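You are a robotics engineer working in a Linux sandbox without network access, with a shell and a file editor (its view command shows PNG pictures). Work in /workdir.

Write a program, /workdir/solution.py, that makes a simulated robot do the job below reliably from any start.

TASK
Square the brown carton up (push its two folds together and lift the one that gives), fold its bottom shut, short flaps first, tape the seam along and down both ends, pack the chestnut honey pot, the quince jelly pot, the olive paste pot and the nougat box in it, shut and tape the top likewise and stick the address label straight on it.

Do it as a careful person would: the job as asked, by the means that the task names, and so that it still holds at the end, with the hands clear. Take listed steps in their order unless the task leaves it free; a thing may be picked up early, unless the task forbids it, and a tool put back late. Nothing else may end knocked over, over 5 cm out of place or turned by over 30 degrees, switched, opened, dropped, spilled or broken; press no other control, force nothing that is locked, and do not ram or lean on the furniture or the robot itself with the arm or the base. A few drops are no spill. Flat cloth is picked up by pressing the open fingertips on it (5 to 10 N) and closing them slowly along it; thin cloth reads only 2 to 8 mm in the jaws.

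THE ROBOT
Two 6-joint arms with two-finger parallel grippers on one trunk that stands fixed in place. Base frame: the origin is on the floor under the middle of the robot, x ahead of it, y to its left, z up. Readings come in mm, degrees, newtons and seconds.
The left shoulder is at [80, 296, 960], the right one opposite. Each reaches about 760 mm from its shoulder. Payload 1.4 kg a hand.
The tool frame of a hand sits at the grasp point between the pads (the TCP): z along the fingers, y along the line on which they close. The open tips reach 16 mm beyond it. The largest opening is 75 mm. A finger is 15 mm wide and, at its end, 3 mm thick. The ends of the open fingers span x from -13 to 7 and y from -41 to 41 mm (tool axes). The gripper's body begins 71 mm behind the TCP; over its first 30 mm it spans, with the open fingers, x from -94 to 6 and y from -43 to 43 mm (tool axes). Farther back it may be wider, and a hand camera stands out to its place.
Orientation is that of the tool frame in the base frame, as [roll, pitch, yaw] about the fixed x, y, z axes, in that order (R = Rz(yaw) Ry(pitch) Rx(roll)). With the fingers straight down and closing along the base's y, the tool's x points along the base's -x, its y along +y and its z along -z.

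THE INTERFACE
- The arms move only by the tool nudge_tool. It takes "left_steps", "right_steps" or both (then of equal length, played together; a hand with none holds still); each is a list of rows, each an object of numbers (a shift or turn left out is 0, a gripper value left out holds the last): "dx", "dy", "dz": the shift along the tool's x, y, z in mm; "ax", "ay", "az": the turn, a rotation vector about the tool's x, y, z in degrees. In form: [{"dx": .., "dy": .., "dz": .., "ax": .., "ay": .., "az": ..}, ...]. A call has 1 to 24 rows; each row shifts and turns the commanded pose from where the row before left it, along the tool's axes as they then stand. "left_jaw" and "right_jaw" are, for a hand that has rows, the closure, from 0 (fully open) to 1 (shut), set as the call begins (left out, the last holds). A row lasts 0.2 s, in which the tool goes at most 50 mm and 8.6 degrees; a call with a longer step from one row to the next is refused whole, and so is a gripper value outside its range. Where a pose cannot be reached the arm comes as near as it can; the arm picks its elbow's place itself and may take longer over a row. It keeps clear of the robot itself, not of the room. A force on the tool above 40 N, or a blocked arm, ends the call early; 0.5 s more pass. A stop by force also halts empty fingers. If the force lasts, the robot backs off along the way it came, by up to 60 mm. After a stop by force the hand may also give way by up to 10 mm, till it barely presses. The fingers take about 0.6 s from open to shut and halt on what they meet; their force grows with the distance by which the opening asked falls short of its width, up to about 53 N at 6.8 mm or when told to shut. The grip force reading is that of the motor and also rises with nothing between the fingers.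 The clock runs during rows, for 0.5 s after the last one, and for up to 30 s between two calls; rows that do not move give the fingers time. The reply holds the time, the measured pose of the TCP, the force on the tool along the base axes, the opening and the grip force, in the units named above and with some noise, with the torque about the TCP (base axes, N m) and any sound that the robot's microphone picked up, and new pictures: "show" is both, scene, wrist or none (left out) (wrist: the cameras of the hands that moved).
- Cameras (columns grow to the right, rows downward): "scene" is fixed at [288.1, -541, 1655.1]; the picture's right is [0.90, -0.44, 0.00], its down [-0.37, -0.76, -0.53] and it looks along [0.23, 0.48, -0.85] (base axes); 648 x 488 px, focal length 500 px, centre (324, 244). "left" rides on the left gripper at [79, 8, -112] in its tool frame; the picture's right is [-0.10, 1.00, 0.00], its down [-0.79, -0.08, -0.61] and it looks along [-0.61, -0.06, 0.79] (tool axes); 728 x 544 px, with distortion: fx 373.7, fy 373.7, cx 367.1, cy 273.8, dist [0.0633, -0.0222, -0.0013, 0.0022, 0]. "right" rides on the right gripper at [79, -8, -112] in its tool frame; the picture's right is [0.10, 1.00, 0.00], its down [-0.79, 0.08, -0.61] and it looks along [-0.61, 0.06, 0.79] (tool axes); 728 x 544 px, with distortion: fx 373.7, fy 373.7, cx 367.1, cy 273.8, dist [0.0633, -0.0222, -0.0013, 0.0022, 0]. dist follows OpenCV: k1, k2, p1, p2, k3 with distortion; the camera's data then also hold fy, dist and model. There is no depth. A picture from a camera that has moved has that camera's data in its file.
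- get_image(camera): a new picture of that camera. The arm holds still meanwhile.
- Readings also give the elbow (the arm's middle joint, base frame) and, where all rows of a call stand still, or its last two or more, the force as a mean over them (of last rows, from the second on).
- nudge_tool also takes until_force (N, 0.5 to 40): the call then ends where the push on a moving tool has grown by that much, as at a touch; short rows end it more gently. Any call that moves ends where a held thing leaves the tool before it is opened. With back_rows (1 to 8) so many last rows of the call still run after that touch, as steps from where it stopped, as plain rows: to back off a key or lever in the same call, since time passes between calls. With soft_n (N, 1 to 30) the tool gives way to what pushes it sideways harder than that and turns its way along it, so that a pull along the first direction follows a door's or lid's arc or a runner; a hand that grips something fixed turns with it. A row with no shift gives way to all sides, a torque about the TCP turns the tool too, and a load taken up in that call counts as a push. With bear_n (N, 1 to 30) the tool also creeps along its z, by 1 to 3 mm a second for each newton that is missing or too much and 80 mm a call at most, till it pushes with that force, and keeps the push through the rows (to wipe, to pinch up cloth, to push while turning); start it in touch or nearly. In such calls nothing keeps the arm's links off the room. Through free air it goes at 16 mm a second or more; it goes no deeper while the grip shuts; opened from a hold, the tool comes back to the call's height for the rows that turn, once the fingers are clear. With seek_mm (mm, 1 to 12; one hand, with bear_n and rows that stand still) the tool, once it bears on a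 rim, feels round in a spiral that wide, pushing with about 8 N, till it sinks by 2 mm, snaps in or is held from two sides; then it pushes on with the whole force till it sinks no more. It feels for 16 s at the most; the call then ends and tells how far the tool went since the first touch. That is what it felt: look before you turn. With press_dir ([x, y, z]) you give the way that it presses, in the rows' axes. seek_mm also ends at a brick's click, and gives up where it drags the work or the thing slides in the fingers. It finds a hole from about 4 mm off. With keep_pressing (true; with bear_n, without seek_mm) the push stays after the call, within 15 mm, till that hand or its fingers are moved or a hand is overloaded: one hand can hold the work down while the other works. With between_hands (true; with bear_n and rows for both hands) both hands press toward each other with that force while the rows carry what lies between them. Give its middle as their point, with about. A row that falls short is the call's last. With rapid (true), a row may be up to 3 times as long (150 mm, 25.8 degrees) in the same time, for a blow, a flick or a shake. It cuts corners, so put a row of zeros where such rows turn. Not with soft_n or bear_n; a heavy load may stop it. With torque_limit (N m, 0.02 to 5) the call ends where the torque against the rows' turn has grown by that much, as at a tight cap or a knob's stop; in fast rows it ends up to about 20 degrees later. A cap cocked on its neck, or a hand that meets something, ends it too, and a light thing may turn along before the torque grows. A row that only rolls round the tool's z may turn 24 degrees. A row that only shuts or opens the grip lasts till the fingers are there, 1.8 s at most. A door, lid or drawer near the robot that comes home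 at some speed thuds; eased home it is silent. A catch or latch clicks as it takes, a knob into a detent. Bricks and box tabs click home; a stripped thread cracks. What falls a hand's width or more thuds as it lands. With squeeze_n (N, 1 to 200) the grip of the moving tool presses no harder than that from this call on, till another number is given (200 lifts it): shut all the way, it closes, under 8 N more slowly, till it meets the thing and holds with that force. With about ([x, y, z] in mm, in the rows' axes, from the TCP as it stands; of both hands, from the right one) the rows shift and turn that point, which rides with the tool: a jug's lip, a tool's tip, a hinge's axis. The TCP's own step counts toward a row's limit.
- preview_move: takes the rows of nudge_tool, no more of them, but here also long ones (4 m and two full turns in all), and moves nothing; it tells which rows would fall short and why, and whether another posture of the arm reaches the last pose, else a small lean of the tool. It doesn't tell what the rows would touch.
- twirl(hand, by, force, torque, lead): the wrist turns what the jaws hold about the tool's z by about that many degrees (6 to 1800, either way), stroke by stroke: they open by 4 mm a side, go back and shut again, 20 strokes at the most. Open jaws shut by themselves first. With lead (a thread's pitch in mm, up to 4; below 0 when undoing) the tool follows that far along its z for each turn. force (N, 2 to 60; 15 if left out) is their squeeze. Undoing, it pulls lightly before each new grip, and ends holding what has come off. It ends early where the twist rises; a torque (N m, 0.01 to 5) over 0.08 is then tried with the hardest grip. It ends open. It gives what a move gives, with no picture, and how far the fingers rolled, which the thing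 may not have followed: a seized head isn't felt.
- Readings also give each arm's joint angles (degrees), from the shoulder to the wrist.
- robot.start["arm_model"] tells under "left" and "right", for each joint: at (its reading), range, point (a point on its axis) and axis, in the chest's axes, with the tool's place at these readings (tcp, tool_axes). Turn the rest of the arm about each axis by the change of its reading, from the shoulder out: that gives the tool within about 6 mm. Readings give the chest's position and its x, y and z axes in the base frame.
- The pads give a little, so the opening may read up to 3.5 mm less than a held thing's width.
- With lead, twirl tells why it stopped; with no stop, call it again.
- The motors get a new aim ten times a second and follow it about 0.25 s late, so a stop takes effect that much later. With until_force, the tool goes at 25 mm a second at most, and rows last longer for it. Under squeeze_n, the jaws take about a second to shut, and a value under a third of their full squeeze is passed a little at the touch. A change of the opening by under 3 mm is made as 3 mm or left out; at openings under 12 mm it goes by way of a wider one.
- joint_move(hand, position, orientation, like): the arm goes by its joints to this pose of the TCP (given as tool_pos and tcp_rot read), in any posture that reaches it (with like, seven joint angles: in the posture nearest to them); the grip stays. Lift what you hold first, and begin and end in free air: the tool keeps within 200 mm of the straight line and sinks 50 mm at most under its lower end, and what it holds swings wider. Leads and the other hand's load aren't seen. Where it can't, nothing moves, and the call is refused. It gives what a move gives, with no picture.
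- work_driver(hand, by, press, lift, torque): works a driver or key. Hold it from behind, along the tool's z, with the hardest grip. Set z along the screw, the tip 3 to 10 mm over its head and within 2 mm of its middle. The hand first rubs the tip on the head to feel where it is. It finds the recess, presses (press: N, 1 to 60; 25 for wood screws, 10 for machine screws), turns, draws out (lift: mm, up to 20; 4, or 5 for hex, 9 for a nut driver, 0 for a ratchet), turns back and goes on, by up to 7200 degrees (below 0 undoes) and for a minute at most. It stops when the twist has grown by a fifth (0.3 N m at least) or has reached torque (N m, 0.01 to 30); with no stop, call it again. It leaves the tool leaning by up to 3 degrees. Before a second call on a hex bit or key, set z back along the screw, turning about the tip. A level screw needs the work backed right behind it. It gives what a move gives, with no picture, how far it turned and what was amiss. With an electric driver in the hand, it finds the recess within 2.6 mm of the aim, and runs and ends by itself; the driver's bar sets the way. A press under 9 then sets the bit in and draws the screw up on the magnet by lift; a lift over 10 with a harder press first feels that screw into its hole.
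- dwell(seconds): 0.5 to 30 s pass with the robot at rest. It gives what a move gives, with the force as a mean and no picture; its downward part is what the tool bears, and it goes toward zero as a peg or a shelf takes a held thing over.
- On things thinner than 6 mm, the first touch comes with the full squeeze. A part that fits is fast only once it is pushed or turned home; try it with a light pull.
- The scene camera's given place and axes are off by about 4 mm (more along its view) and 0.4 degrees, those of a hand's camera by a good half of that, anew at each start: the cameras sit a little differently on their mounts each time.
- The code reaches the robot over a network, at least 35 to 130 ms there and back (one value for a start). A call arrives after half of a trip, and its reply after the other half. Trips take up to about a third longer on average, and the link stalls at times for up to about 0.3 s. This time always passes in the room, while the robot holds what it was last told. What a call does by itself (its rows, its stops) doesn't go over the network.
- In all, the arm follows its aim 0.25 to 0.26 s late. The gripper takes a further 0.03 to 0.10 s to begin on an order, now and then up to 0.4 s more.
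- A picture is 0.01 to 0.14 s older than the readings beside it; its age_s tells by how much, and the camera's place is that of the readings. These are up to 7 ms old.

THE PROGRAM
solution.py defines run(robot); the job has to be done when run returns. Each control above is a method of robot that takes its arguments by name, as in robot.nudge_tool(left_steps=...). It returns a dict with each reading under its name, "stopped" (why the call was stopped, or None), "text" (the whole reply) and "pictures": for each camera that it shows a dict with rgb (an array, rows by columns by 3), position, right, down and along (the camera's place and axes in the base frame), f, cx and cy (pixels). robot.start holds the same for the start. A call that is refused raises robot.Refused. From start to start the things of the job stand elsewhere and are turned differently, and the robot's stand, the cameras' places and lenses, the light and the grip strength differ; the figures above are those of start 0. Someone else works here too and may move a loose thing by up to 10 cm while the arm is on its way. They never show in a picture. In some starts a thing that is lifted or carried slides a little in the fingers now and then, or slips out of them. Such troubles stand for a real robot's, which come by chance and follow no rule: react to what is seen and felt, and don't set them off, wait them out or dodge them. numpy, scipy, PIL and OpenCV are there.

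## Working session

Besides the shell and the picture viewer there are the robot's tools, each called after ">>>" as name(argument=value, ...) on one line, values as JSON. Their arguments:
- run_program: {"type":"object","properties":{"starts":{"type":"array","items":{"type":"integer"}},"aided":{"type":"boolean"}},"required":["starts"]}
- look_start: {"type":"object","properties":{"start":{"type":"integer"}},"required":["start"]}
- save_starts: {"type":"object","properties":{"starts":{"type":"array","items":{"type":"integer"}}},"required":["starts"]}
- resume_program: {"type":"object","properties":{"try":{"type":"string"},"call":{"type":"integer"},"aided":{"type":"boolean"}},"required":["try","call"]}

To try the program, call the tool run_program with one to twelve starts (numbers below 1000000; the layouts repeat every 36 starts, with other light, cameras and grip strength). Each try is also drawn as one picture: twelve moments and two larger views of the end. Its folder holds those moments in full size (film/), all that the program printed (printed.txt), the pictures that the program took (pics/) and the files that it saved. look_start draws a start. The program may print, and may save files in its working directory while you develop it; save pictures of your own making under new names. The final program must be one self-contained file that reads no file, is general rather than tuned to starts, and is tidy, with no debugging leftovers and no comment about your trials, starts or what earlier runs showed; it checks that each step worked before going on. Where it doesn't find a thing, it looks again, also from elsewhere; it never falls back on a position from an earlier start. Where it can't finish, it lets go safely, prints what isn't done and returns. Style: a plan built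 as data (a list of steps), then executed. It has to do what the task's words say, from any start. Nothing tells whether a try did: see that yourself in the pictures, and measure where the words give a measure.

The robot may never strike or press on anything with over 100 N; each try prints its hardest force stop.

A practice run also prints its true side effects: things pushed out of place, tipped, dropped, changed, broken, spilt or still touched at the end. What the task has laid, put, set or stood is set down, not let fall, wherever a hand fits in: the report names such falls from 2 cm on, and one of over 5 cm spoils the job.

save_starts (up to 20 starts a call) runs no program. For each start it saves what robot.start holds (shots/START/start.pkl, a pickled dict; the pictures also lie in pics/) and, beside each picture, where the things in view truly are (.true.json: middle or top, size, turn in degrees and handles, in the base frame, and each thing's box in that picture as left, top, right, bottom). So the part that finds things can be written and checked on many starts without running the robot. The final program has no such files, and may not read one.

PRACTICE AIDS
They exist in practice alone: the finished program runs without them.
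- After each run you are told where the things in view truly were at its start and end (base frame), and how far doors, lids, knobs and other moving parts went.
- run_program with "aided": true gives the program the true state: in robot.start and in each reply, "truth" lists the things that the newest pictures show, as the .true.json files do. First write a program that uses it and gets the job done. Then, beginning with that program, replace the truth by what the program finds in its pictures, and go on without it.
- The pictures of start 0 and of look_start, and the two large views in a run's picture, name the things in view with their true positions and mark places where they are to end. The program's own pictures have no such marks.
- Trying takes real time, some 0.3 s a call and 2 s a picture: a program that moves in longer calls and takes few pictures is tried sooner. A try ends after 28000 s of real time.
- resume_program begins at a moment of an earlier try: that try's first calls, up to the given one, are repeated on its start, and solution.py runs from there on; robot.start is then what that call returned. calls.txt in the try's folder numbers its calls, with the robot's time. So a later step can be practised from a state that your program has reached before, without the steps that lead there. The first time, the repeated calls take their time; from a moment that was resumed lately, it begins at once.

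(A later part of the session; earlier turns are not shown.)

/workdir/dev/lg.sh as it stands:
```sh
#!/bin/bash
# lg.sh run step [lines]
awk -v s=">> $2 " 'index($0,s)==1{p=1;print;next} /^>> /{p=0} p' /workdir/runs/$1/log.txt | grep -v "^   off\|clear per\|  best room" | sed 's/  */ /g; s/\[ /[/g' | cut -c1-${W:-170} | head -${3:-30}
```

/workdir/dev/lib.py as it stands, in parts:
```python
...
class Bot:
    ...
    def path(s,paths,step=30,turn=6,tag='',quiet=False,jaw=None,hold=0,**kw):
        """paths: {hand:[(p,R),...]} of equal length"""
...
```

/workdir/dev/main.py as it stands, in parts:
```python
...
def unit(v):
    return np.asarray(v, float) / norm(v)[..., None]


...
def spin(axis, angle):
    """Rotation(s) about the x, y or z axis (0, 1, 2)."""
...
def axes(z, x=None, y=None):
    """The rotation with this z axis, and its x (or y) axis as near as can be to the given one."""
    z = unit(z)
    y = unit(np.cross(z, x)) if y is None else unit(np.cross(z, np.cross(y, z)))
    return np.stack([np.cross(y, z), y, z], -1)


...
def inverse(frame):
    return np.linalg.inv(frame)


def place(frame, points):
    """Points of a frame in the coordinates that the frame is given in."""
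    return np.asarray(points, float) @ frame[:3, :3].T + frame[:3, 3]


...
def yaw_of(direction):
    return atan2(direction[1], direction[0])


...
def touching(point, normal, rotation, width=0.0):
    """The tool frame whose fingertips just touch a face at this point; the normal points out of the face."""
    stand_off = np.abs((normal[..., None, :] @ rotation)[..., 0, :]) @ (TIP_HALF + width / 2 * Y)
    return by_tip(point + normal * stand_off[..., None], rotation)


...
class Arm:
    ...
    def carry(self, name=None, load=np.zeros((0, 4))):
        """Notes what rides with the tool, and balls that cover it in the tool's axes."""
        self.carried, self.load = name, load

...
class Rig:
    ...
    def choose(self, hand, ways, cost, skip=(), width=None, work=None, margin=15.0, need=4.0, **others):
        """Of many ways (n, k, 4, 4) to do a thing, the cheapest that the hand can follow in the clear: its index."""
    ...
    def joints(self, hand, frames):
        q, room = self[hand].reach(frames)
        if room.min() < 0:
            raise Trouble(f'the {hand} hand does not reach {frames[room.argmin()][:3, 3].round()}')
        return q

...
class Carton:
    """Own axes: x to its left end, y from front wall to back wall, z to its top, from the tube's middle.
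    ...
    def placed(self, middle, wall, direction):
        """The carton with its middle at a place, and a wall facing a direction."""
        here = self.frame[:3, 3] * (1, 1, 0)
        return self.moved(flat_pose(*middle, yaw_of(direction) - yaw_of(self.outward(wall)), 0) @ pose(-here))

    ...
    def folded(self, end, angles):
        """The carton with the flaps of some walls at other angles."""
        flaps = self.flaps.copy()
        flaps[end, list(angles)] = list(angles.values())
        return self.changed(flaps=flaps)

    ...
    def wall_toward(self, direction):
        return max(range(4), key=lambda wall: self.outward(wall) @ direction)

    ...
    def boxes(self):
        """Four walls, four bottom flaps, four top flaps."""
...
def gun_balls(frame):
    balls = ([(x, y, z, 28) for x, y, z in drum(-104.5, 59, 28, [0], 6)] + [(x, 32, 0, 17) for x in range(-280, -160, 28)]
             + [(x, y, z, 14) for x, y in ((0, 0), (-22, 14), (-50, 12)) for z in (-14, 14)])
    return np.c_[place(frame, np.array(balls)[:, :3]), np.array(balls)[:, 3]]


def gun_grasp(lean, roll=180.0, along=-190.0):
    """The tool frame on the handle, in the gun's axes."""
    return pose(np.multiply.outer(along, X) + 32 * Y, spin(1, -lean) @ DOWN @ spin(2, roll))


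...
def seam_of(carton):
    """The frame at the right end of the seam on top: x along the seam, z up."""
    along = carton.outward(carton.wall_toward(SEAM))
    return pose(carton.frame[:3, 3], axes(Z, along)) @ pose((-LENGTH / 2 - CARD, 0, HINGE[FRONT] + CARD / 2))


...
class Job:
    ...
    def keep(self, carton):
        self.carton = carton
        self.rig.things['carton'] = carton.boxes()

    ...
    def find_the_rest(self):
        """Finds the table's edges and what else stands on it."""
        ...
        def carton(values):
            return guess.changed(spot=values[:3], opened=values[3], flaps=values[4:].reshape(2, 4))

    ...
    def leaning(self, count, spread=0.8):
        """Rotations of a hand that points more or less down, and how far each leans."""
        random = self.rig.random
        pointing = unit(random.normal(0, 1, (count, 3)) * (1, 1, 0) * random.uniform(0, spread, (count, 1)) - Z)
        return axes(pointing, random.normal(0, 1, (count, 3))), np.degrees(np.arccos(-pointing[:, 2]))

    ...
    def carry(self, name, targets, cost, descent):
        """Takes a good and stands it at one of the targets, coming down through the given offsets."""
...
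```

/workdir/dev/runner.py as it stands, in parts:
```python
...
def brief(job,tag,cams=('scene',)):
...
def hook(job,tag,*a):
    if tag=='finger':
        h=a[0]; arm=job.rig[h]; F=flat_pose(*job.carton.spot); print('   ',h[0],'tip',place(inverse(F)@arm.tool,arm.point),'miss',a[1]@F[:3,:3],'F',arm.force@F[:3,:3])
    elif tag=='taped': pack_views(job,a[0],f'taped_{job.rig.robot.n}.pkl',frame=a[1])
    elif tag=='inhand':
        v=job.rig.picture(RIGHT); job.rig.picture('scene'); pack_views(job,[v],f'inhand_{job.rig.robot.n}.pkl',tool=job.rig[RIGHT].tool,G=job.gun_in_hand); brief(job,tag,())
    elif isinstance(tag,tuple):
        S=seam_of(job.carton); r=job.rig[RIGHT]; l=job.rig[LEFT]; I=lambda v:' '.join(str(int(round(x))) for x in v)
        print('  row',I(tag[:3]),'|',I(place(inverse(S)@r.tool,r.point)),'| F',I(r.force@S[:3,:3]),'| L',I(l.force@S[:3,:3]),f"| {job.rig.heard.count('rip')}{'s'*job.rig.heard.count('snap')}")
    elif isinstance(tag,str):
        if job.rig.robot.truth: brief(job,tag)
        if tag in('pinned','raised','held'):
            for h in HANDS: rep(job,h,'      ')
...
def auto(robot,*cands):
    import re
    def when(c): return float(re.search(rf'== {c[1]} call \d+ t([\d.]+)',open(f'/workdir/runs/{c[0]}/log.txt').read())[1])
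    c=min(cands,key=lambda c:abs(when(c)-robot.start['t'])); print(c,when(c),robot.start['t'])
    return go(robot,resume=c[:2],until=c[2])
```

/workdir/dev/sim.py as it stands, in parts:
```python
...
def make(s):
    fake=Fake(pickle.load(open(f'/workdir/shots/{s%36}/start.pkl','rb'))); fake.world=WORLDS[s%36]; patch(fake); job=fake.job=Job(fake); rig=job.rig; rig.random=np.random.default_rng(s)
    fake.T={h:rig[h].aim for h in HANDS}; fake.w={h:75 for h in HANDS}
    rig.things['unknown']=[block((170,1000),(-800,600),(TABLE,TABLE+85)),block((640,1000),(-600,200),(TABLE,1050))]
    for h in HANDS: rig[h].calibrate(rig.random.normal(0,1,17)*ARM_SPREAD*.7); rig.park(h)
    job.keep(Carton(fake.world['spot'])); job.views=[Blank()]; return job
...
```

View /workdir/runs/086_start30/film.png

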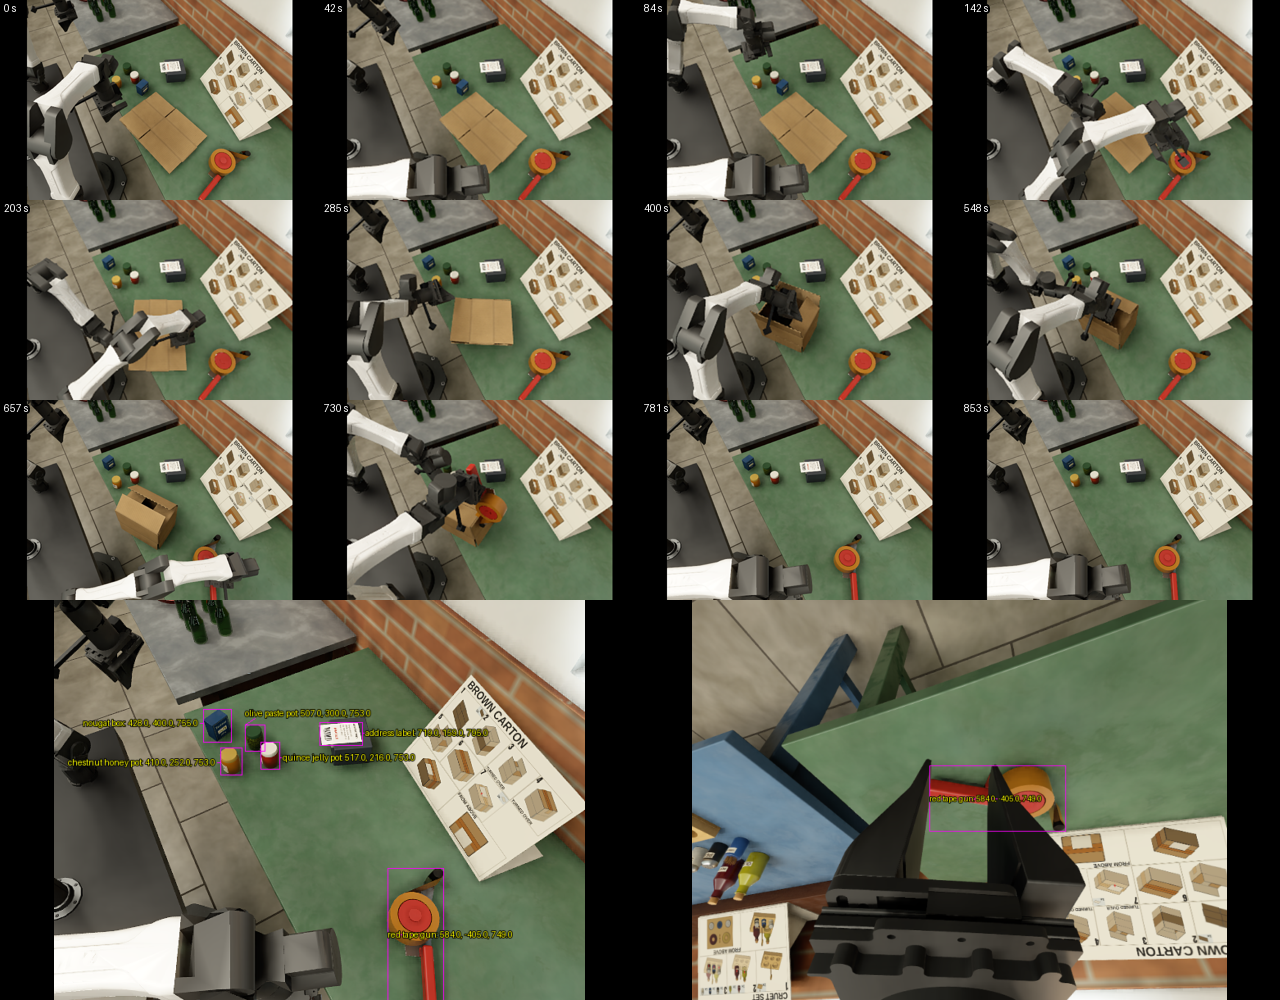

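```bash
cd /workdir && dev/lg.sh 085_start3 9 70; dev/lg.sh 085_start3 10 20
```

```text
>> 9 tape its bottom 0s
turn [-14.8 21.9 0. 0. 0. 20. ] 73.0
 grasp [-0.2 1.3 -0.6 0.1 0. -0.3] 21.8
 grasp [-0.8 0.1 -2. -0.1 0.3 0.2] 21.8
 [gun] #354 bB52 lB87 C[469,-82,851] y126 t90 lw90 !red tape gun[400,-500,795] y31 t3 bT1 lT0
left [41.4 24.6 0.2] [346.5 -54.7 961.2] [33.2 -46.5 -82.1] [33.2 -46.5 -82.1]
 [held] #360 bB90 fB90 lB90 rB90 C[469,-82,851] y126 t90 lw90 bT1 fT2
 l p[346. -54.3 912. ] lag[-14.2 20.7 -22.8] [5.2 4.3 0.7] F[-2.1 3.8 23.4] w43.3 q[50 22 98 26 87 -3]
 r p[363.7 -537.1 800.6] lag[6.3 2.7 11.8] [0.9 -2.1 -0.2] F[0.2 0.6 -6.3] w21.8 q[-50 32 110 36 78 100]
 [inhand] #364 bB90 fB90 lB90 rB90 C[469,-82,851] y126 t90 lw90 !red tape gun[544,-339,967] y130 t88 bT1 fT1
 row -55 -45 -15 | -60 -8 -41 | F 4 2 -5 | L 5 0 22 | 0
 row -32 -47 -40 | -46 -5 -57 | F 6 1 -4 | L 5 -1 22 | 0
 row -26 -47 -40 | -30 -4 -51 | F -6 -2 -5 | L 5 0 23 | 0
 feel [2.6 9.4 11.4 11.8 12. 12. ] -6.755642271112689
 row -20 -46 -40 | -7 2 -45 | F 1 2 -4 | L 5 0 23 | 1
 row -20 -33 -40 | -6 1 -33 | F -4 -1 -7 | L 5 1 23 | 1
 row -20 -21 -40 | -7 1 -22 | F -5 -2 -7 | L 6 0 21 | 1
 row -20 -9 -40 | -6 0 -9 | F -5 0 -7 | L 6 0 22 | 2
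 row -20 -4 -40 | -7 1 0 | F -6 -1 -3 | L 6 1 22 | 2
 row -22 14 -35 | -4 2 18 | F -3 -2 -5 | L 6 0 22 | 2
 row -2 16 -15 | 10 4 14 | F -5 -3 -4 | L 6 0 23 | 3
 row 0 12 0 | 1 3 9 | F -3 -2 -2 | L 5 1 22 | 3
 row 3 12 0 | -7 5 0 | F -5 -2 -2 | L 5 0 22 | 3
 row 15 12 0 | -6 5 -1 | F -7 -3 -2 | L 6 0 23 | 4
 row 30 12 0 | 5 -9 8 | F -8 -2 1 | L 5 0 23 | 4
 row 45 12 0 | 77 -2 11 | F -2 -3 2 | L 6 0 22 | 5
 row 60 12 0 | 80 2 11 | F -3 -2 4 | L 6 1 23 | 6
 row 75 12 0 | 85 2 11 | F -3 -2 4 | L 5 1 23 | 6
 row 90 12 0 | 94 2 11 | F -2 -3 2 | L 6 -1 22 | 6
 row 105 12 0 | 104 1 11 | F -3 -3 3 | L 6 0 22 | 7
 [inhand] #394 bB90 fB90 lB90 C[469,-82,851] y126 t90 lw90 !red tape gun[440,-179,1057] y-18 t90 bT1 fT1 lT0
 row 125 12 10 | 129 1 11 | F -2 -2 4 | L 0 1 -1 | 8
 row 145 12 20 | 148 -2 11 | F -1 0 3 | L 0 2 -2 | 9
 row 165 12 30 | 171 -2 11 | F -3 1 0 | L 0 2 -1 | 10
 row 185 12 40 | 191 -4 11 | F -2 1 1 | L 0 1 -2 | 11
 row 205 12 50 | 211 -2 11 | F -4 2 1 | L 0 2 -2 | 13
 row 220 12 60 | 224 -1 11 | F -2 1 2 | L 0 1 -1 | 13
 row 224 12 62 | 234 -3 7 | F -4 2 -3 | L 0 0 15 | 13
 row 246 14 70 | 246 -1 11 | F -4 2 -3 | L 0 0 14 | 13
 row 248 -2 70 | 246 0 -1 | F -1 0 -1 | L 0 -2 14 | 13
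 feel [4.2 5.6 6. 6.3] -6.5670815789277235
 row 246 -9 70 | 239 2 -11 | F 2 0 -3 | L 0 -1 14 | 14
 row 246 -21 70 | 239 2 -22 | F 4 0 -1 | L -1 -1 15 | 15
 row 246 -33 70 | 238 1 -33 | F 5 1 -2 | L 0 0 14 | 15
 row 246 -45 70 | 238 1 -43 | F 5 1 -2 | L 0 -1 14 | 16
 row 246 -45 60 | 236 0 -44 | F 6 -2 -5 | L -1 -1 15 | 16
 row 246 -45 52 | 235 2 -44 | F 7 -2 -5 | L -2 0 14 | 16
 row 246 -45 44 | 235 3 -46 | F 6 -3 -4 | L 0 -1 14 | 16
 #419 heard: snap
 row 246 -45 36 | 236 1 -46 | F 8 0 -1 | L -1 0 15 | 16s
 row 258 -42 33 | 242 4 -44 | F 1 -1 -7 | L 0 -1 15 | 16s
 row 275 -37 35 | 269 2 -40 | F -3 3 -6 | L 0 -1 14 | 16s
 [inhand] #423 bB90 fB90 lB90 rB90 C[472,-82,851] y127 t90 lw90 !red tape gun[292,29,1006] y-54 t90 fT2
rips 16 0 1
 #438 v2 fit [404. -131.4 -143.6] o90 B[90 90 90 90] T[1 0 0 0] q0.92/88
tape seen [9.2 9.2 9.1 9.2]
 [end] #445 bB90 fB90 lB90 rB90 C[472,-82,851] y127 t90 lw90 !red tape gun[408,-495,749] y30 t0 bT1 lT0
== 9 call 445 t832.8
>> 10 turn it upright 450s
left [24.8 16.4 15.8] [276.8 -61.4 835.7] [58.4 -67.8 -44.5] [13.6 -96.9 -20.7]
right [21.3 19.9 33.5] [420.3 -275.3 834.7] [49.6 78.5 -37. ] [4.8 42.8 -90.3]
 #464 v2 fit [370.9 -153.7 -146.4] o90 B[90 90 90 90] T[0 0 1 0] q0.94/99
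left [17. 13.6 31.3] [273.8 -68.3 805.5] [37. -35.6 -85.8] [-12.8 -66.5 -73.6]
right [15.3 20.8 27.8] [408.4 -282.3 800.8] [12.2 84.8 -51.5] [-23.7 60.9 -75.7]
 #489 v5 fit [412.7 -34.5 -148.2] o91 B[90 90 90 90] T[-53 -1 6 -1] q0.66/183
 [end] #490 bB90 fB90 rB90 C[334,-88,890] y122 t153 lw90 bT1 fT1 rT0
== 10 call 490 t911.0
```

```bash
cd /workdir && python - <<'E'
import re
s=open('dev/runner.py').read()
s=s.replace("    elif isinstance(tag,str):","    elif isinstance(tag,int):\n        if WATCH[0]: brief(job,f'{tag} '+' '.join(str(o[:3].round()) for o in a[0].values()))\n    elif isinstance(tag,str):").replace("SEEN={}","SEEN={}; WATCH=[False]")
open('dev/runner.py','w').write(s)
E
cat > solution.py <<'E'
import os; os.environ['OPENBLAS_NUM_THREADS']='1'
import sys; sys.path.insert(0,'/workdir/dev')
from runner import *
WATCH[0]=True
def run(robot): auto(robot,('085_start3',9,11))
E
cat src/f_square.py
```

```text
    # ---- squaring up

    def low_ways(self, carton, heading, tilts, swings, points, width, count=2500):
        """Ways for the rear finger's end through points in the flat carton's axes; and their cost.

        The hand points down and along a heading. High above the table it may come to point a little otherwise.
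        """
        random, points = self.rig.random, np.array(points, float)
        share = np.maximum(points[:, 2] - 65, 0) / 85
        tilt = random.uniform(*tilts[::2], (count, 1)) + share * random.uniform(0, 30, (count, 1))
        swing = random.uniform(*swings, (count, 1)) + share * random.uniform(-25, 25, (count, 1))
        flip = random.choice([-1, 1], (count, 1, 1))
        rotation = axes(spin(2, swing) @ heading * sin(tilt)[..., None] - cos(tilt)[..., None] * Z, y=flip * heading)
        ways = by_tip(place(flat_pose(*carton.spot), points), rotation, vec(-1, 0, 15) - (3 + width / 2) * flip * Y)
        return ways, np.abs(tilt[:, 0] - tilts[1]) + 20 * np.abs(swing).max(1) / np.abs(swings).max()

    def hook_way(self, carton, skip=()):
        """How one left finger gets under the edge of the upper layer's long flap and bends it up."""
        bending = [(-48.5 - FLAP * cos(angle), 2 + FLAP * sin(angle)) for angle in (0, 8, 20, 34, 49)]
        points = [(x, -122, z) for x, z in [(-160, 40), (-141, 8), (-136, 0), *bending, (-145, 48)]]
        ways, cost = self.low_ways(carton, carton.ahead, (25, 38, 45), (-20, 20), points, HOOKING)
        return ways[self.rig.choose(LEFT, ways[:, [0, 1, -2]], cost, ['carton', 'other', *skip], HOOKING, [])]

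    def pin_way(self, carton, skip=()):
        """How the left fingertips get under that flap onto the lower layer."""
        points = [(x, -80, z) for x, z in [(-152, 35), (-142, 12), (-114, 10), (-113, 1)]]
        ways, cost = self.low_ways(carton, carton.ahead, (25, 35, 42), (-25, 25), points, 0)
        sweep = block((-108, 130), (-270, 180), (75, 190), flat_pose(*carton.spot))
        return ways[self.rig.choose(LEFT, ways[:, :-1], cost, ['carton', 'other', *skip], 0, [sweep])]

    def push_way(self, carton, pin, skip=()):
        """How one right finger gets under the right fold, takes it up and over, and lets it come back."""
        def arc(angle, off=0):
            radius = WIDTH - min(angle, 90) / 12
            return -LENGTH / 2 - 1 - radius * cos(angle) - 5 * sin(angle) - off, radius * sin(angle)
        there = [(-295, 40), (-281, 8), (-275, 0), *map(arc, (0, 6, 16, 30, 45, 60, 75, 90, 108))]
        points = [(-92, y, z) for y, z in there + [arc(85), arc(65, 15), arc(60, 60)]]
        ways, cost = self.low_ways(carton, carton.left, (25, 45, 55), (-50, 35), points, HOOKING)
        return ways[self.rig.choose(RIGHT, ways[:, [0, 1, 7, 11, -1]], cost, ['carton', *skip], HOOKING, [],
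                                    other=self.rig[LEFT].reach(pin[-1])[0], apart=18)]

    def lead_finger(self, hand, way, pushes):
        """Leads the tip of the lower finger along a way, with a push at each frame but the first. Tells what it missed."""
        rig, missed = self.rig, []
        rig.travel(hand, way[0], jaws={hand: HOOKING}, margin=15)
        rig.guide(hand, TIP - np.sign(way[0, 2, 1]) * (HOOKING / 2 + TIP_HALF[1]) * Y)
        for share in (0.2, 0.6):
            rig.glide({hand: partway(*way[:2], share)})
        for target, push in zip(way[1:], pushes):
            missed.append(rig.glide({hand: target}, {hand: push})[hand][:3])
            HOOK(self, 'finger', hand, missed[-1])
        return np.array(missed)

    def slides(self):
        """The flat carton at moments on ways to where it has room to be squared up, the best way first."""
        carton, random, count = self.carton, self.rig.random, 3000
        middle, frame = carton.frame[:3, 3] * (1, 1, 0), flat_pose(*carton.spot)
        wish = vec(max(460, self.front + 135), -140, 0)
        shifts = wish - middle + random.normal(0, (25, 55, 0), (count, 3))
        turns = wrap(random.normal(-15, 9, count) - carton.spot[2])
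        shifts[0], turns[0] = 0, 0
        shares, lead = np.linspace(0, 1, 7), random.choice([0.3, 1, 3], (count, 1))
        moves = pose(middle + shifts[:, None] * np.minimum(shares * np.maximum(lead, 1), 1)[..., None],
                     spin(2, turns[:, None] * np.minimum(shares / np.minimum(lead, 1), 1))) @ pose(-middle)

        def corners(x, y, some):
            return block(x, y, (0, 0), frame).corners()[::2] @ np.swapaxes(some[..., :3, :3], -1, -2) + some[..., None, :3, 3]
        tight = self.room_around(corners((-131, 131), (-274, 114), moves), (12, 0, 12, 12))
        ends = corners((-131, 131), (-300, 150), moves[:, -1])
        pin, push, wrist = (moves[:, -1] @ frame @ (x, y, 0, 1) for x, y in ((-135, -80), (-92, -285), (-220, -122)))
        cost = (0.15 * norm(middle + shifts - wish) + 25 * (turns != 0)
                + 10 * (tight - tight[:, :1]).max(1) + self.room_around(ends, (0, 0, 15, 15))
                + 2 * np.maximum([self.front - pin[:, 0], 265 - push[:, 0], 215 - wrist[:, 0],
                                  norm(wrist[:, :2] - shoulder_axis(LEFT)[:2]) - 535], 0).sum(0))
        self.cost = np.sort(cost)[0]
        return [[carton.moved(move) for move in moves[k]] for k in np.argsort(cost)[np.arange(15) ** 2]]

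    def plan_squaring(self):
        def tried(path):
            self.hook_way(path[-1], GOODS)
            self.push_way(path[-1], self.pin_way(path[-1], GOODS), GOODS)
            self.upending(squared(path[-1]), ['other', *GOODS])
            self.passing = []
            return path
        return first_possible(tried, self.slides())

    def slide(self, path):
        """Both hands' fingertips draw the flat carton over the table."""
        rig, ways, other, count = self.rig, {}, None, 2000
        for hand, span in ((LEFT, (-45, 90)), (RIGHT, (-255, -160))):
            rotation, lean = self.leaning(count)
            spots = rig.random.uniform((-40, span[0], 11), (40, span[1], 11), (count, 3))
            way = np.stack([touching(place(flat_pose(*state.spot), spots), Z, rotation) for state in path[:1] + path], 1)
            way[:, 0] = shifted(way[:, 0], 45 * Z)
            ways[hand] = self.pick(hand, path[:1] + path, (way, lean), 0, ['other'] * (other is None), other)
            other = rig[hand].reach(ways[hand])[0]
        for hand, way in ways.items():
            rig.travel(hand, way[0], jaws={hand: 0}, margin=15)
            rig.guide(hand, TIP)
        for k, force in [(1, 0), *((k, 7) for k in range(1, len(path) + 1)), (-1, 0)]:
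            rig.glide({hand: way[k] for hand, way in ways.items()}, dict.fromkeys(HANDS, -force * Z), step=8)
        rig.glide({hand: shifted(way[-1], 50 * Z) for hand, way in ways.items()}, step=12)
        self.keep(path[-1])

    def find_flat_carton(self, hand):
        """Looks at the flat carton anew. Tells how far it lay from where it was thought to be."""
        rig, was = self.rig, self.carton
        views = [rig.picture('scene')]
        for sight in (-Z, vec(.5, 0, -1), vec(0, .5 * SIDE[hand], -1)):
            views += filter(None, [rig.look(hand, place(was.frame, (-60 * SIDE[hand], 0, -40)), sight, 320)])
            for guess in (was.spot, spot_flat_carton(views)):
                if guess is not None:
                    if cos(guess[2] - was.spot[2]) < 0:
                        guess = half_turned(guess)
                    self.fit = Fit(flat_shape, guess, (15, 15, 5), views, 24, {'card': self.screens('carton', 'leaflet')})
                    if self.fit.quality > 0.6 and self.fit.matched > 40:
                        self.keep(was.changed(spot=self.fit.values, opened=FLAT))
                        return norm(self.carton.rim() - was.rim()).max()
        raise Trouble('the flat carton is not to be seen')

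    def lay_out(self):
        """Takes the goods out of the way and draws the flat carton to where both hands can work on it."""
        for _ in range(4):
            path = self.plan_squaring()
            stays = norm(path[-1].spot - path[0].spot) < 1
            print('slide', path[0].spot, path[-1].spot, round(self.cost))
            self.make_room([state.rim() for state in path]
                           + [block((-200, 131), (-300, 140), (0, 0), flat_pose(*path[-1].spot)).corners()])
            if self.find_flat_carton(LEFT) < 15:
                if stays:
                    return
                error = flat_pose(*self.carton.spot) @ inverse(flat_pose(*path[0].spot))
                self.rig.park(RIGHT)
                self.slide([state.moved(error) for state in path])
                if self.find_flat_carton(LEFT) < 20:
                    return

    def bare_lower_layer(self):
        """The left hand bends a flap of the upper layer up, while the right one keeps the carton from sliding."""
        rig, carton, count = self.rig, self.carton, 2000
        rig.park(RIGHT)
        way = self.hook_way(carton)
        rotation, lean = self.leaning(count)
        spots = place(flat_pose(*carton.spot), rig.random.uniform((0, -170, 11), (80, -90, 11), (count, 3)))
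        holds = np.stack([touching(spots + height * Z, Z, rotation) for height in (45, 0)], 1)
        hold = holds[rig.choose(RIGHT, holds, lean, ['carton'], 0, [], other=rig.joints(LEFT, way[-2:-1]), apart=45)]
        rig.travel(LEFT, way[0], jaws={LEFT: HOOKING}, margin=15)
        rig.travel(RIGHT, hold[0], jaws={RIGHT: 0}, margin=15)
        self.press(RIGHT, hold, 10)
        pushes = [ahead * carton.ahead + up * Z for ahead, up in ((0, 0), (0, -1), (4, 0), (5, 5), (5, 5), (5, 4), (6, 3), (0, 0))]
        for _ in range(2):
            if (self.lead_finger(LEFT, way, pushes)[3:5] @ carton.ahead).mean() > -11:
                break
        self.keep(carton.folded(BOTTOM, {BACK: RAISED}))
        self.lift_off(RIGHT)
        rig.back_off(LEFT, 30)
        self.find_flat_carton(RIGHT)

    def square_up(self):
        """The left hand holds the lower layer fast while the right one pushes the folds together and lifts its own."""
        rig = self.rig
        if self.carton.opened > 35:
            return
        if self.find_flat_carton(LEFT) > 15 or self.troubled:
            self.lay_out()
        if self.carton.flaps[BOTTOM, BACK] > RAISED / 2:
            self.bare_lower_layer()
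        rig.park(RIGHT)
        pin, way = first_possible(lambda _: (pin := self.pin_way(self.carton), self.push_way(self.carton, pin)), range(4))
        rig.travel(LEFT, pin[0], jaws={LEFT: 0}, margin=10, hold=3)
        self.press(LEFT, pin[1:], 12)
        HOOK(self, 'pinned')
        left, self.passing = self.carton.left, [self.carton.changed(opened=angle) for angle in range(10, 70, 7)]
        self.lead_finger(RIGHT, way, [ahead * left + up * Z for ahead, up in (
            (0, 0), (0, -1), (6, 0), (8, 3), (8, 2), (8, 2), (8, 1), (6, 0), (4, 0), (4, 0), (4, 0))])
        HOOK(self, 'raised')
        self.keep(squared(self.carton))
        rig.robot.dwell(seconds=4)
        rig.glide({RIGHT: way[-3:]}, step=10)
        for target in pin[::-1]:
            rig.glide({LEFT: target})
        rig.park(LEFT)
        self.find_carton([RIGHT], 14, (3, 3, 8, 3), others=self.passing[:4:3])
        if self.carton.opened < 35:
            self.keep(self.carton.folded(BOTTOM, {BACK: RAISED * (self.carton.opened > 8)}))
            raise Trouble('the carton has stayed flat')

    def upending(self, carton, skip=()):
        """How the right hand stands the tube on its top flaps by the raised flap, and bends that straight again.

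        Also tells how the tube then stands.
        """
        def tried(angle):
            goal = Carton((0, 0, yaw_of(-FAR) + angle), carton.opened + 14, 90, carton.flaps)
            goal = goal.moved(pose(np.r_[self.bench - goal.frame[:2, 3], 0]))
            states = [carton, carton, carton.changed(lift=60), goal.changed(lift=40),
                      *self.folding(BOTTOM, {BACK: 0}, {BACK: -8}, start=goal)[1:]]
            return self.pick(RIGHT, states, self.pinches(states, BOTTOM, BACK), 16, skip), states[-1]
        return first_possible(tried, (6, 15, -5))

    def stand_on_head(self):
        rig, carton = self.rig, self.carton
        if carton.tipped:
            return
        way, standing = self.upending(carton)
        self.pinch(RIGHT, way)
        rig.move({RIGHT: way[2]}, step=10)
        rig[RIGHT].carry('carton', carton.balls(way[1]))
        rig.travel(RIGHT, way[3], step=22, twist=6, margin=15)
        rig.move({RIGHT: way[4]}, step=6)
        rig[RIGHT].carry()
        self.keep(standing)
        rig.move({RIGHT: way[5:]}, step=7, twist=3.5)
        self.let_go(RIGHT, 30)
        self.find_carton([RIGHT], shear=8, flaps=(3, 3, 8, 3))

    def push_past_square(self, angle, share):
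        """The right hand holds its end of the standing tube; the left one pushes the opposite fold on toward it.

        The end walls turn by a share of the angle's change, the long walls by the rest.
        """
        rig, carton, (left, right, _, near) = self.rig, self.carton, self.sides()

        def at(opened, middle):
            sheared = carton.changed(opened=opened).folded(BOTTOM, {right: 0})
            return sheared.placed(middle, left, spin(2, share * (opened - 90)) @ SEAM)
        moves, far = table_moves(np.r_[self.bench, 0], 110, 10)
        tight = self.room_around(at(angle, self.bench).rim() + moves[:, None, :3, 3], (25, 25, 30, 25))
        middle = self.bench + moves[np.argmin(far + 5 * tight), :2, 3]
        stages = np.linspace(np.r_[carton.opened, carton.frame[:2, 3]], np.r_[angle, middle], 6)[1:]
        states = [carton] * 2 + [at(stage[0], stage[1:]) for stage in stages] + [at(88, self.bench)]
        holding = self.pick(RIGHT, states, self.pinches(states, BOTTOM, right), 16, ['other'])
        pushing = self.pick(LEFT, states, self.clasps(states, near, (-85, 0, 25)), other=rig.joints(RIGHT, holding))
        self.pinch(RIGHT, holding)
        rig.travel(LEFT, pushing[0], jaws={LEFT: 0}, margin=15)
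        rig.move({LEFT: pushing[1:-1], RIGHT: holding[1:-1]}, step=7, twist=3.5, hold=20)
        HOOK(self, 'past')
        rig.move({LEFT: pushing[-1], RIGHT: holding[-1]}, step=7, twist=3.5)
        self.keep(states[-1])
        self.let_go(RIGHT, 30)
        rig.park(LEFT)
        self.find_carton([RIGHT], shear=8, flaps=4)

    def set_square(self):
        for angle in (138, 150, 155):
            if self.carton.opened < 78:
                first_possible(lambda how: self.push_past_square(*how),
                               [(angle - less, share) for less in (0, 15) for share in (0.4, 0.6, 0.2)])
        if abs(self.carton.opened - 90) > 16:
            raise Trouble('the tube does not stay square')
```

>>> resume_program(try="085_start3", call=445, aided=true)

```text
start 3: the program ran to its end; ended at 905 s after 67 calls; force stops 0; side effects: none; picture: runs/087_start3/film.png
truly, at the start (base frame, mm): brown carton middle [395.0, -130.0, 722.0], turned -90.0 degrees; chestnut honey pot middle [265.0, 113.0, 753.0], turned 59.0 degrees; brown carton inside top [350.0, -130.0, 803.0], turned -90.0 degrees; quince jelly pot middle [318.0, 222.0, 753.0], turned 138.0 degrees; olive paste pot middle [236.0, 199.0, 753.0], turned -99.0 degrees; nougat box middle [408.0, 201.0, 755.0], turned 21.0 degrees; address label middle [510.0, 90.0, 795.0], turned -90.0 degrees; brown carton left bottom flap middle [308.0, -100.0, 728.0], turned to 0.0 degrees (shut 90.0, open 0.0); brown carton front bottom flap middle [304.0, -130.0, 722.0], turned to 0.0 degrees (shut 90.0, open 0.0); brown carton left wall middle [395.0, -100.0, 728.0], turned to 2.0 degrees (shut 90.0, open 0.0); brown carton back bottom flap middle [304.0, -290.0, 731.0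], turned to 0.0 degrees (shut 90.0, open 0.0); brown carton left top flap middle [482.0, -100.0, 728.0], turned to 0.0 degrees (shut 90.0, open 0.0); brown carton front top flap middle [486.0, -130.0, 722.0], turned to 0.0 degrees (shut 90.0, open 0.0); brown carton back wall middle [395.0, -290.0, 731.0], turned to 178.0 degrees (shut 90.0, open 0.0); label feeder middle [536.0, 90.0, 757.0], turned -90.0 degrees; brown carton back top flap middle [486.0, -290.0, 731.0], turned to 0.0 degrees (shut 90.0, open 0.0)
truly, at the end (base frame, mm): brown carton middle [349.0, -79.0, 885.0], turned 122.0 degrees; chestnut honey pot middle [265.0, 113.0, 753.0], turned 59.0 degrees; brown carton inside top [312.0, -103.0, 804.0], turned 122.0 degrees; quince jelly pot middle [318.0, 222.0, 753.0], turned 138.0 degrees; olive paste pot middle [236.0, 199.0, 753.0], turned -99.0 degrees; nougat box middle [408.0, 201.0, 755.0], turned 21.0 degrees; address label middle [510.0, 90.0, 795.0], turned -90.0 degrees; brown carton right wall middle [289.0, 15.0, 803.0], turned to 90.0 degrees (shut 90.0, open 0.0); brown carton right top flap middle [364.0, 61.0, 804.0], turned to 0.8 degrees (shut 90.0, open 0.0); brown carton front top flap middle [426.0, -31.0, 885.0], turned to 0.2 degrees (shut 90.0, open 0.0); brown carton front bottom flap middle [307.0, -107.0, 845.0], turned to 90.1 degrees (shut 90.0, open 0.0); brown carton back wall middle [349.0, -80.0, 722.0], turned to 90.0 degrees (shut 90.0, open 0.0); brown carton back bottom flap middle [307.0, -107.0, 762.0], turned to 90.1 degrees (shut 90.0, open 0.0); brown carton left bottom flap middle [348.0, -165.0, 803.0], turned to 89.8 degrees (shut 90.0, open 0.0); brown carton left wall middle [409.0, -174.0, 804.0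], turned to 90.0 degrees (shut 90.0, open 0.0); label feeder middle [536.0, 90.0, 757.0], turned -90.0 degrees
truly, parts that move: brown carton left bottom flap turns from 90 (shut) to 0 (open) degrees: 0 at the start, 0 to 90 on the way, 89.8 at the end; brown carton front bottom flap turns from 90 (shut) to 0 (open) degrees: 0 at the start, 0 to 90.3 on the way, 90.1 at the end; brown carton left wall turns from 90 (shut) to 0 (open) degrees: 2 at the start, 2 to 90.1 on the way, 90 at the end; brown carton back bottom flap turns from 90 (shut) to 0 (open) degrees: 0 at the start, 0 to 90.3 on the way, 90.1 at the end; brown carton left top flap turns from 90 (shut) to 0 (open) degrees: 0 at the start, 0 to 0 on the way, 0 at the end; brown carton front top flap turns from 90 (shut) to 0 (open) degrees: 0 at the start, 0 to 1.2 on the way, 0.2 at the end; brown carton back wall turns from 90 (shut) to 0 (open) degrees: 178 at the start, 90 to 178 on the way, 90 at the end; brown carton back top flap turns from 90 (shut) to 0 (open) degrees: 0 at the start, 0 to 1.1 on the way, 0.8 at the end
('085_start3', 9, 11) 832.8 832.9
done 162s cpu5
```

```bash
cd /workdir && dev/lg.sh 087_start3 10 70 | sed 's/[bflr][BTw]-\?[0-9]* \?//g'
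```

```text
>> 10 turn it upright 0s
left [24.8 16.4 15.8] [276.8 -61.4 835.7] [58.4 -67.8 -44.5] [13.6 -96.9 -20.7]
right [21.3 19.9 33.5] [420.3 -275.3 834.7] [49.6 78.5 -37. ] [4.8 42.8 -90.3]
 [0 [-4. 2. -4.] [-3. -1. -5.]] #449 C[472,-82,851] y127 t90 
 [1 [-1. -1. -0.] [-0. -2. -1.]] #451 C[472,-83,851] y127 t90 
 [1 [-2. 2. -0.] [-0. -2. -1.]] #453 C[472,-84,851] y127 t90 
 [1 [-2. 2. 1.] [3. -6. 0.]] #455 C[472,-83,851] y127 t90 
 [2 [-0. 4. -1.] [4. -6. 3.]] #457 C[472,-83,851] y127 t85 
 [3 [-4. 1. -2.] [4. -4. -1.]] #459 C[475,-90,841] y124 t67 
 [4 [-3. 0. 2.] [4. -6. 0.]] #461 C[312,-209,762] y124 t35 
 [5 [-3. -1. 2.] [5. -8. -3.]] #463 C[361,-176,760] y124 t15 
 [6 [-3. 0. -2.] [4. -7. -1.]] #465 C[366,-168,762] y123 t16 
 [7 [-1. 1. 1.] [5. -7. -1.]] #467 C[367,-168,750] y123 t21 
 [8 [-6. 5. -19.] [-2. -7. -5.]] #469 C[367,-162,746] y123 t29 
 [9 [3. 10. -31.] [1. -4. 2.]] #471 C[365,-163,743] y123 t25 
 [-2 [7. -1. 13.] [5. 4. 3.]] #473 C[344,-175,722] y123 t0 
 [-1 [3. -2. 13.] [10. 5. 0.]] #475 C[344,-175,722] y123 t0 
 #478 v2 fit [340.5 -174. -146.8] o90 B[90 90 90 90] T[0 0 0 0] q0.99/105
left [11.8 12.9 40.1] [243.9 -87.7 805.4] [36.9 -36. -85.7] [-12.8 -66.5 -73.6]
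right [15.4 20.8 27. ] [376.9 -302.7 800.8] [12.9 84.6 -51.7] [-23.7 60.9 -75.7]
 [0 [-4. -7. 4.] [-8. 1. 1.]] #482 C[344,-175,722] y123 t0 
 [1 [-4. -3. -0.] [-1. -0. 2.]] #484 C[344,-175,722] y123 t0 
 [1 [-2. -1. -1.] [-0. -3. 1.]] #486 C[344,-175,722] y123 t0 
 [1 [-3. 0. -3.] [1. -7. 1.]] #488 C[342,-173,722] y124 t0 
 [2 [-1. 2. -2.] [1. -7. 0.]] #490 C[331,-181,731] y125 t9 
 [3 [2. 3. -1.] [5. -6. -1.]] #492 C[321,-172,748] y124 t20 
 [4 [-1. 2. -2.] [3. -5. -2.]] #494 C[257,-201,843] y124 t118 
 [5 [2. 3. 1.] [2. -6. -1.]] #496 C[266,-180,856] y125 t124 
 [6 [-1. 0. 1.] [3. -7. -2.]] #498 C[279,-153,863] y123 t129 
 [7 [4. 6. -8.] [-1. -8. -8.]] #500 C[295,-133,875] y125 t137 
 [8 [1. 2. -3.] [5. -6. 4.]] #502 C[329,-90,893] y123 t164 
 [9 [-2. 0. -1.] [6. -5. 4.]] #504 C[347,-78,887] y123 t178 
 [-2 [-1. -1. 6.] [2. 4. 3.]] #506 C[349,-79,885] y122 t180 
 [-1 [-1. -1. 5.] [4. 4. -5.]] #508 C[349,-79,885] y122 t180 
 #511 v2 fit [374.1 -60.2 -147.7] o89 B[90 90 90 90] T[-3 4 2 1] q0.84/71
 [end] #512 C[349,-79,885] y122 t180 
== 10 call 512 t904.5
```

```bash
cd /workdir/dev && cat > /tmp/x1.py <<'E'
import sys; sys.path.insert(0,'/workdir/dev')
from sim import *
VERBOSE[0]=False
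with contextlib.redirect_stdout(io.StringIO()):
    job=make(30); Job.find_the_rest(job)
rig=job.rig; job.gun_in_hand=inverse(gun_grasp(15)); rig[RIGHT].carry('gun',gun_balls(job.gun_in_hand))
for n in GOODS: del rig.things[n]
def test(lo,hi,spread,h,toward):
    count=3000
    rotation,lean=job.leaning(count,spread)
    if toward:
        p=unit(rig.random.normal(0,1,(count,3))*(1,1,0)*0.35+vec(0.1,-0.4,-1)); rotation=axes(p,rig.random.normal(0,1,(count,3))); lean=np.degrees(np.arccos(-p[:,2]))
    own=rig.random.uniform(lo,hi,(count,3)); spots=place(seam_of(job.carton),own)
    ways=np.stack([touching(spots+height*Z,Z,rotation) for height in (h,0,0,0)],1)
    passing=rig.joints(RIGHT,np.array([*map(job.holding,STROKE['round the edge'][:2]+STROKE['cut'][::3])]))
    try: k=rig.choose(LEFT,ways,0.2*lean,['carton'],0,job.carton.boxes(),25,other=passing,need=-30)
    except Trouble: return 'none'
    return f'gap{rig.chosen[1]:.0f} room{rig.chosen[0]:.0f} lean{lean[k]:.0f} at{own[k,:2].astype(int)}'
for tipped in (90,-90):
  for mid,yaw in (((420,-120),0),((455,-110),0),((451,-84),-3),((440,-110),0),((440,-135),0),((455,-135),0),((437,-64),-6),((400,-100),6)):
    c=Carton((0,0,yaw_of(-FAR)),90,tipped).folded(BOTTOM,dict.fromkeys(range(4),90))
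    if tipped<0: c=c.folded(TOP,dict.fromkeys(range(4),90))
    job.keep(c.placed(mid,c.wall_toward(SEAM),spin(2,yaw)@SEAM))
    print(tipped,mid,yaw,'|',test((110,-70,0),(190,-45,0),.6,40,0),'|',test((70,-70,0),(205,-40,0),.6,30,1))
E
OPENBLAS_NUM_THREADS=1 python /tmp/x1.py
```

```text
90 (420, -120) 0 | gap16 room17 lean24 at[185 -69] | gap19 room23 lean36 at[190 -62]
90 (455, -110) 0 | gap7 room48 lean48 at[159 -65] | gap14 room44 lean51 at[200 -58]
90 (451, -84) -3 | gap3 room13 lean50 at[181 -67] | gap2 room14 lean32 at[192 -65]
90 (440, -110) 0 | gap17 room13 lean32 at[187 -65] | gap20 room16 lean46 at[188 -67]
90 (440, -135) 0 | gap3 room17 lean31 at[186 -46] | gap19 room17 lean37 at[186 -60]
90 (455, -135) 0 | gap1 room38 lean40 at[171 -61] | gap18 room11 lean39 at[172 -62]
90 (437, -64) -6 | gap-17 room26 lean55 at[178 -69] | gap-22 room31 lean33 at[181 -65]
90 (400, -100) 6 | gap10 room24 lean27 at[174 -56] | gap18 room53 lean47 at[179 -57]
-90 (420, -120) 0 | gap23 room26 lean26 at[188 -59] | gap23 room15 lean22 at[195 -65]
-90 (455, -110) 0 | gap21 room21 lean27 at[158 -69] | gap23 room37 lean37 at[198 -69]
-90 (451, -84) -3 | gap9 room13 lean36 at[186 -69] | gap10 room15 lean49 at[188 -61]
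-90 (440, -110) 0 | gap23 room19 lean27 at[169 -68] | gap23 room26 lean27 at[204 -57]
-90 (440, -135) 0 | gap22 room23 lean31 at[176 -49] | gap22 room28 lean33 at[156 -68]
-90 (455, -135) 0 | gap20 room57 lean49 at[118 -64] | gap23 room40 lean39 at[200 -66]
-90 (437, -64) -6 | gap-15 room27 lean27 at[186 -58] | gap-11 room33 lean31 at[204 -59]
-90 (400, -100) 6 | gap22 room19 lean4 at[188 -64] | gap24 room32 lean28 at[195 -66]
```

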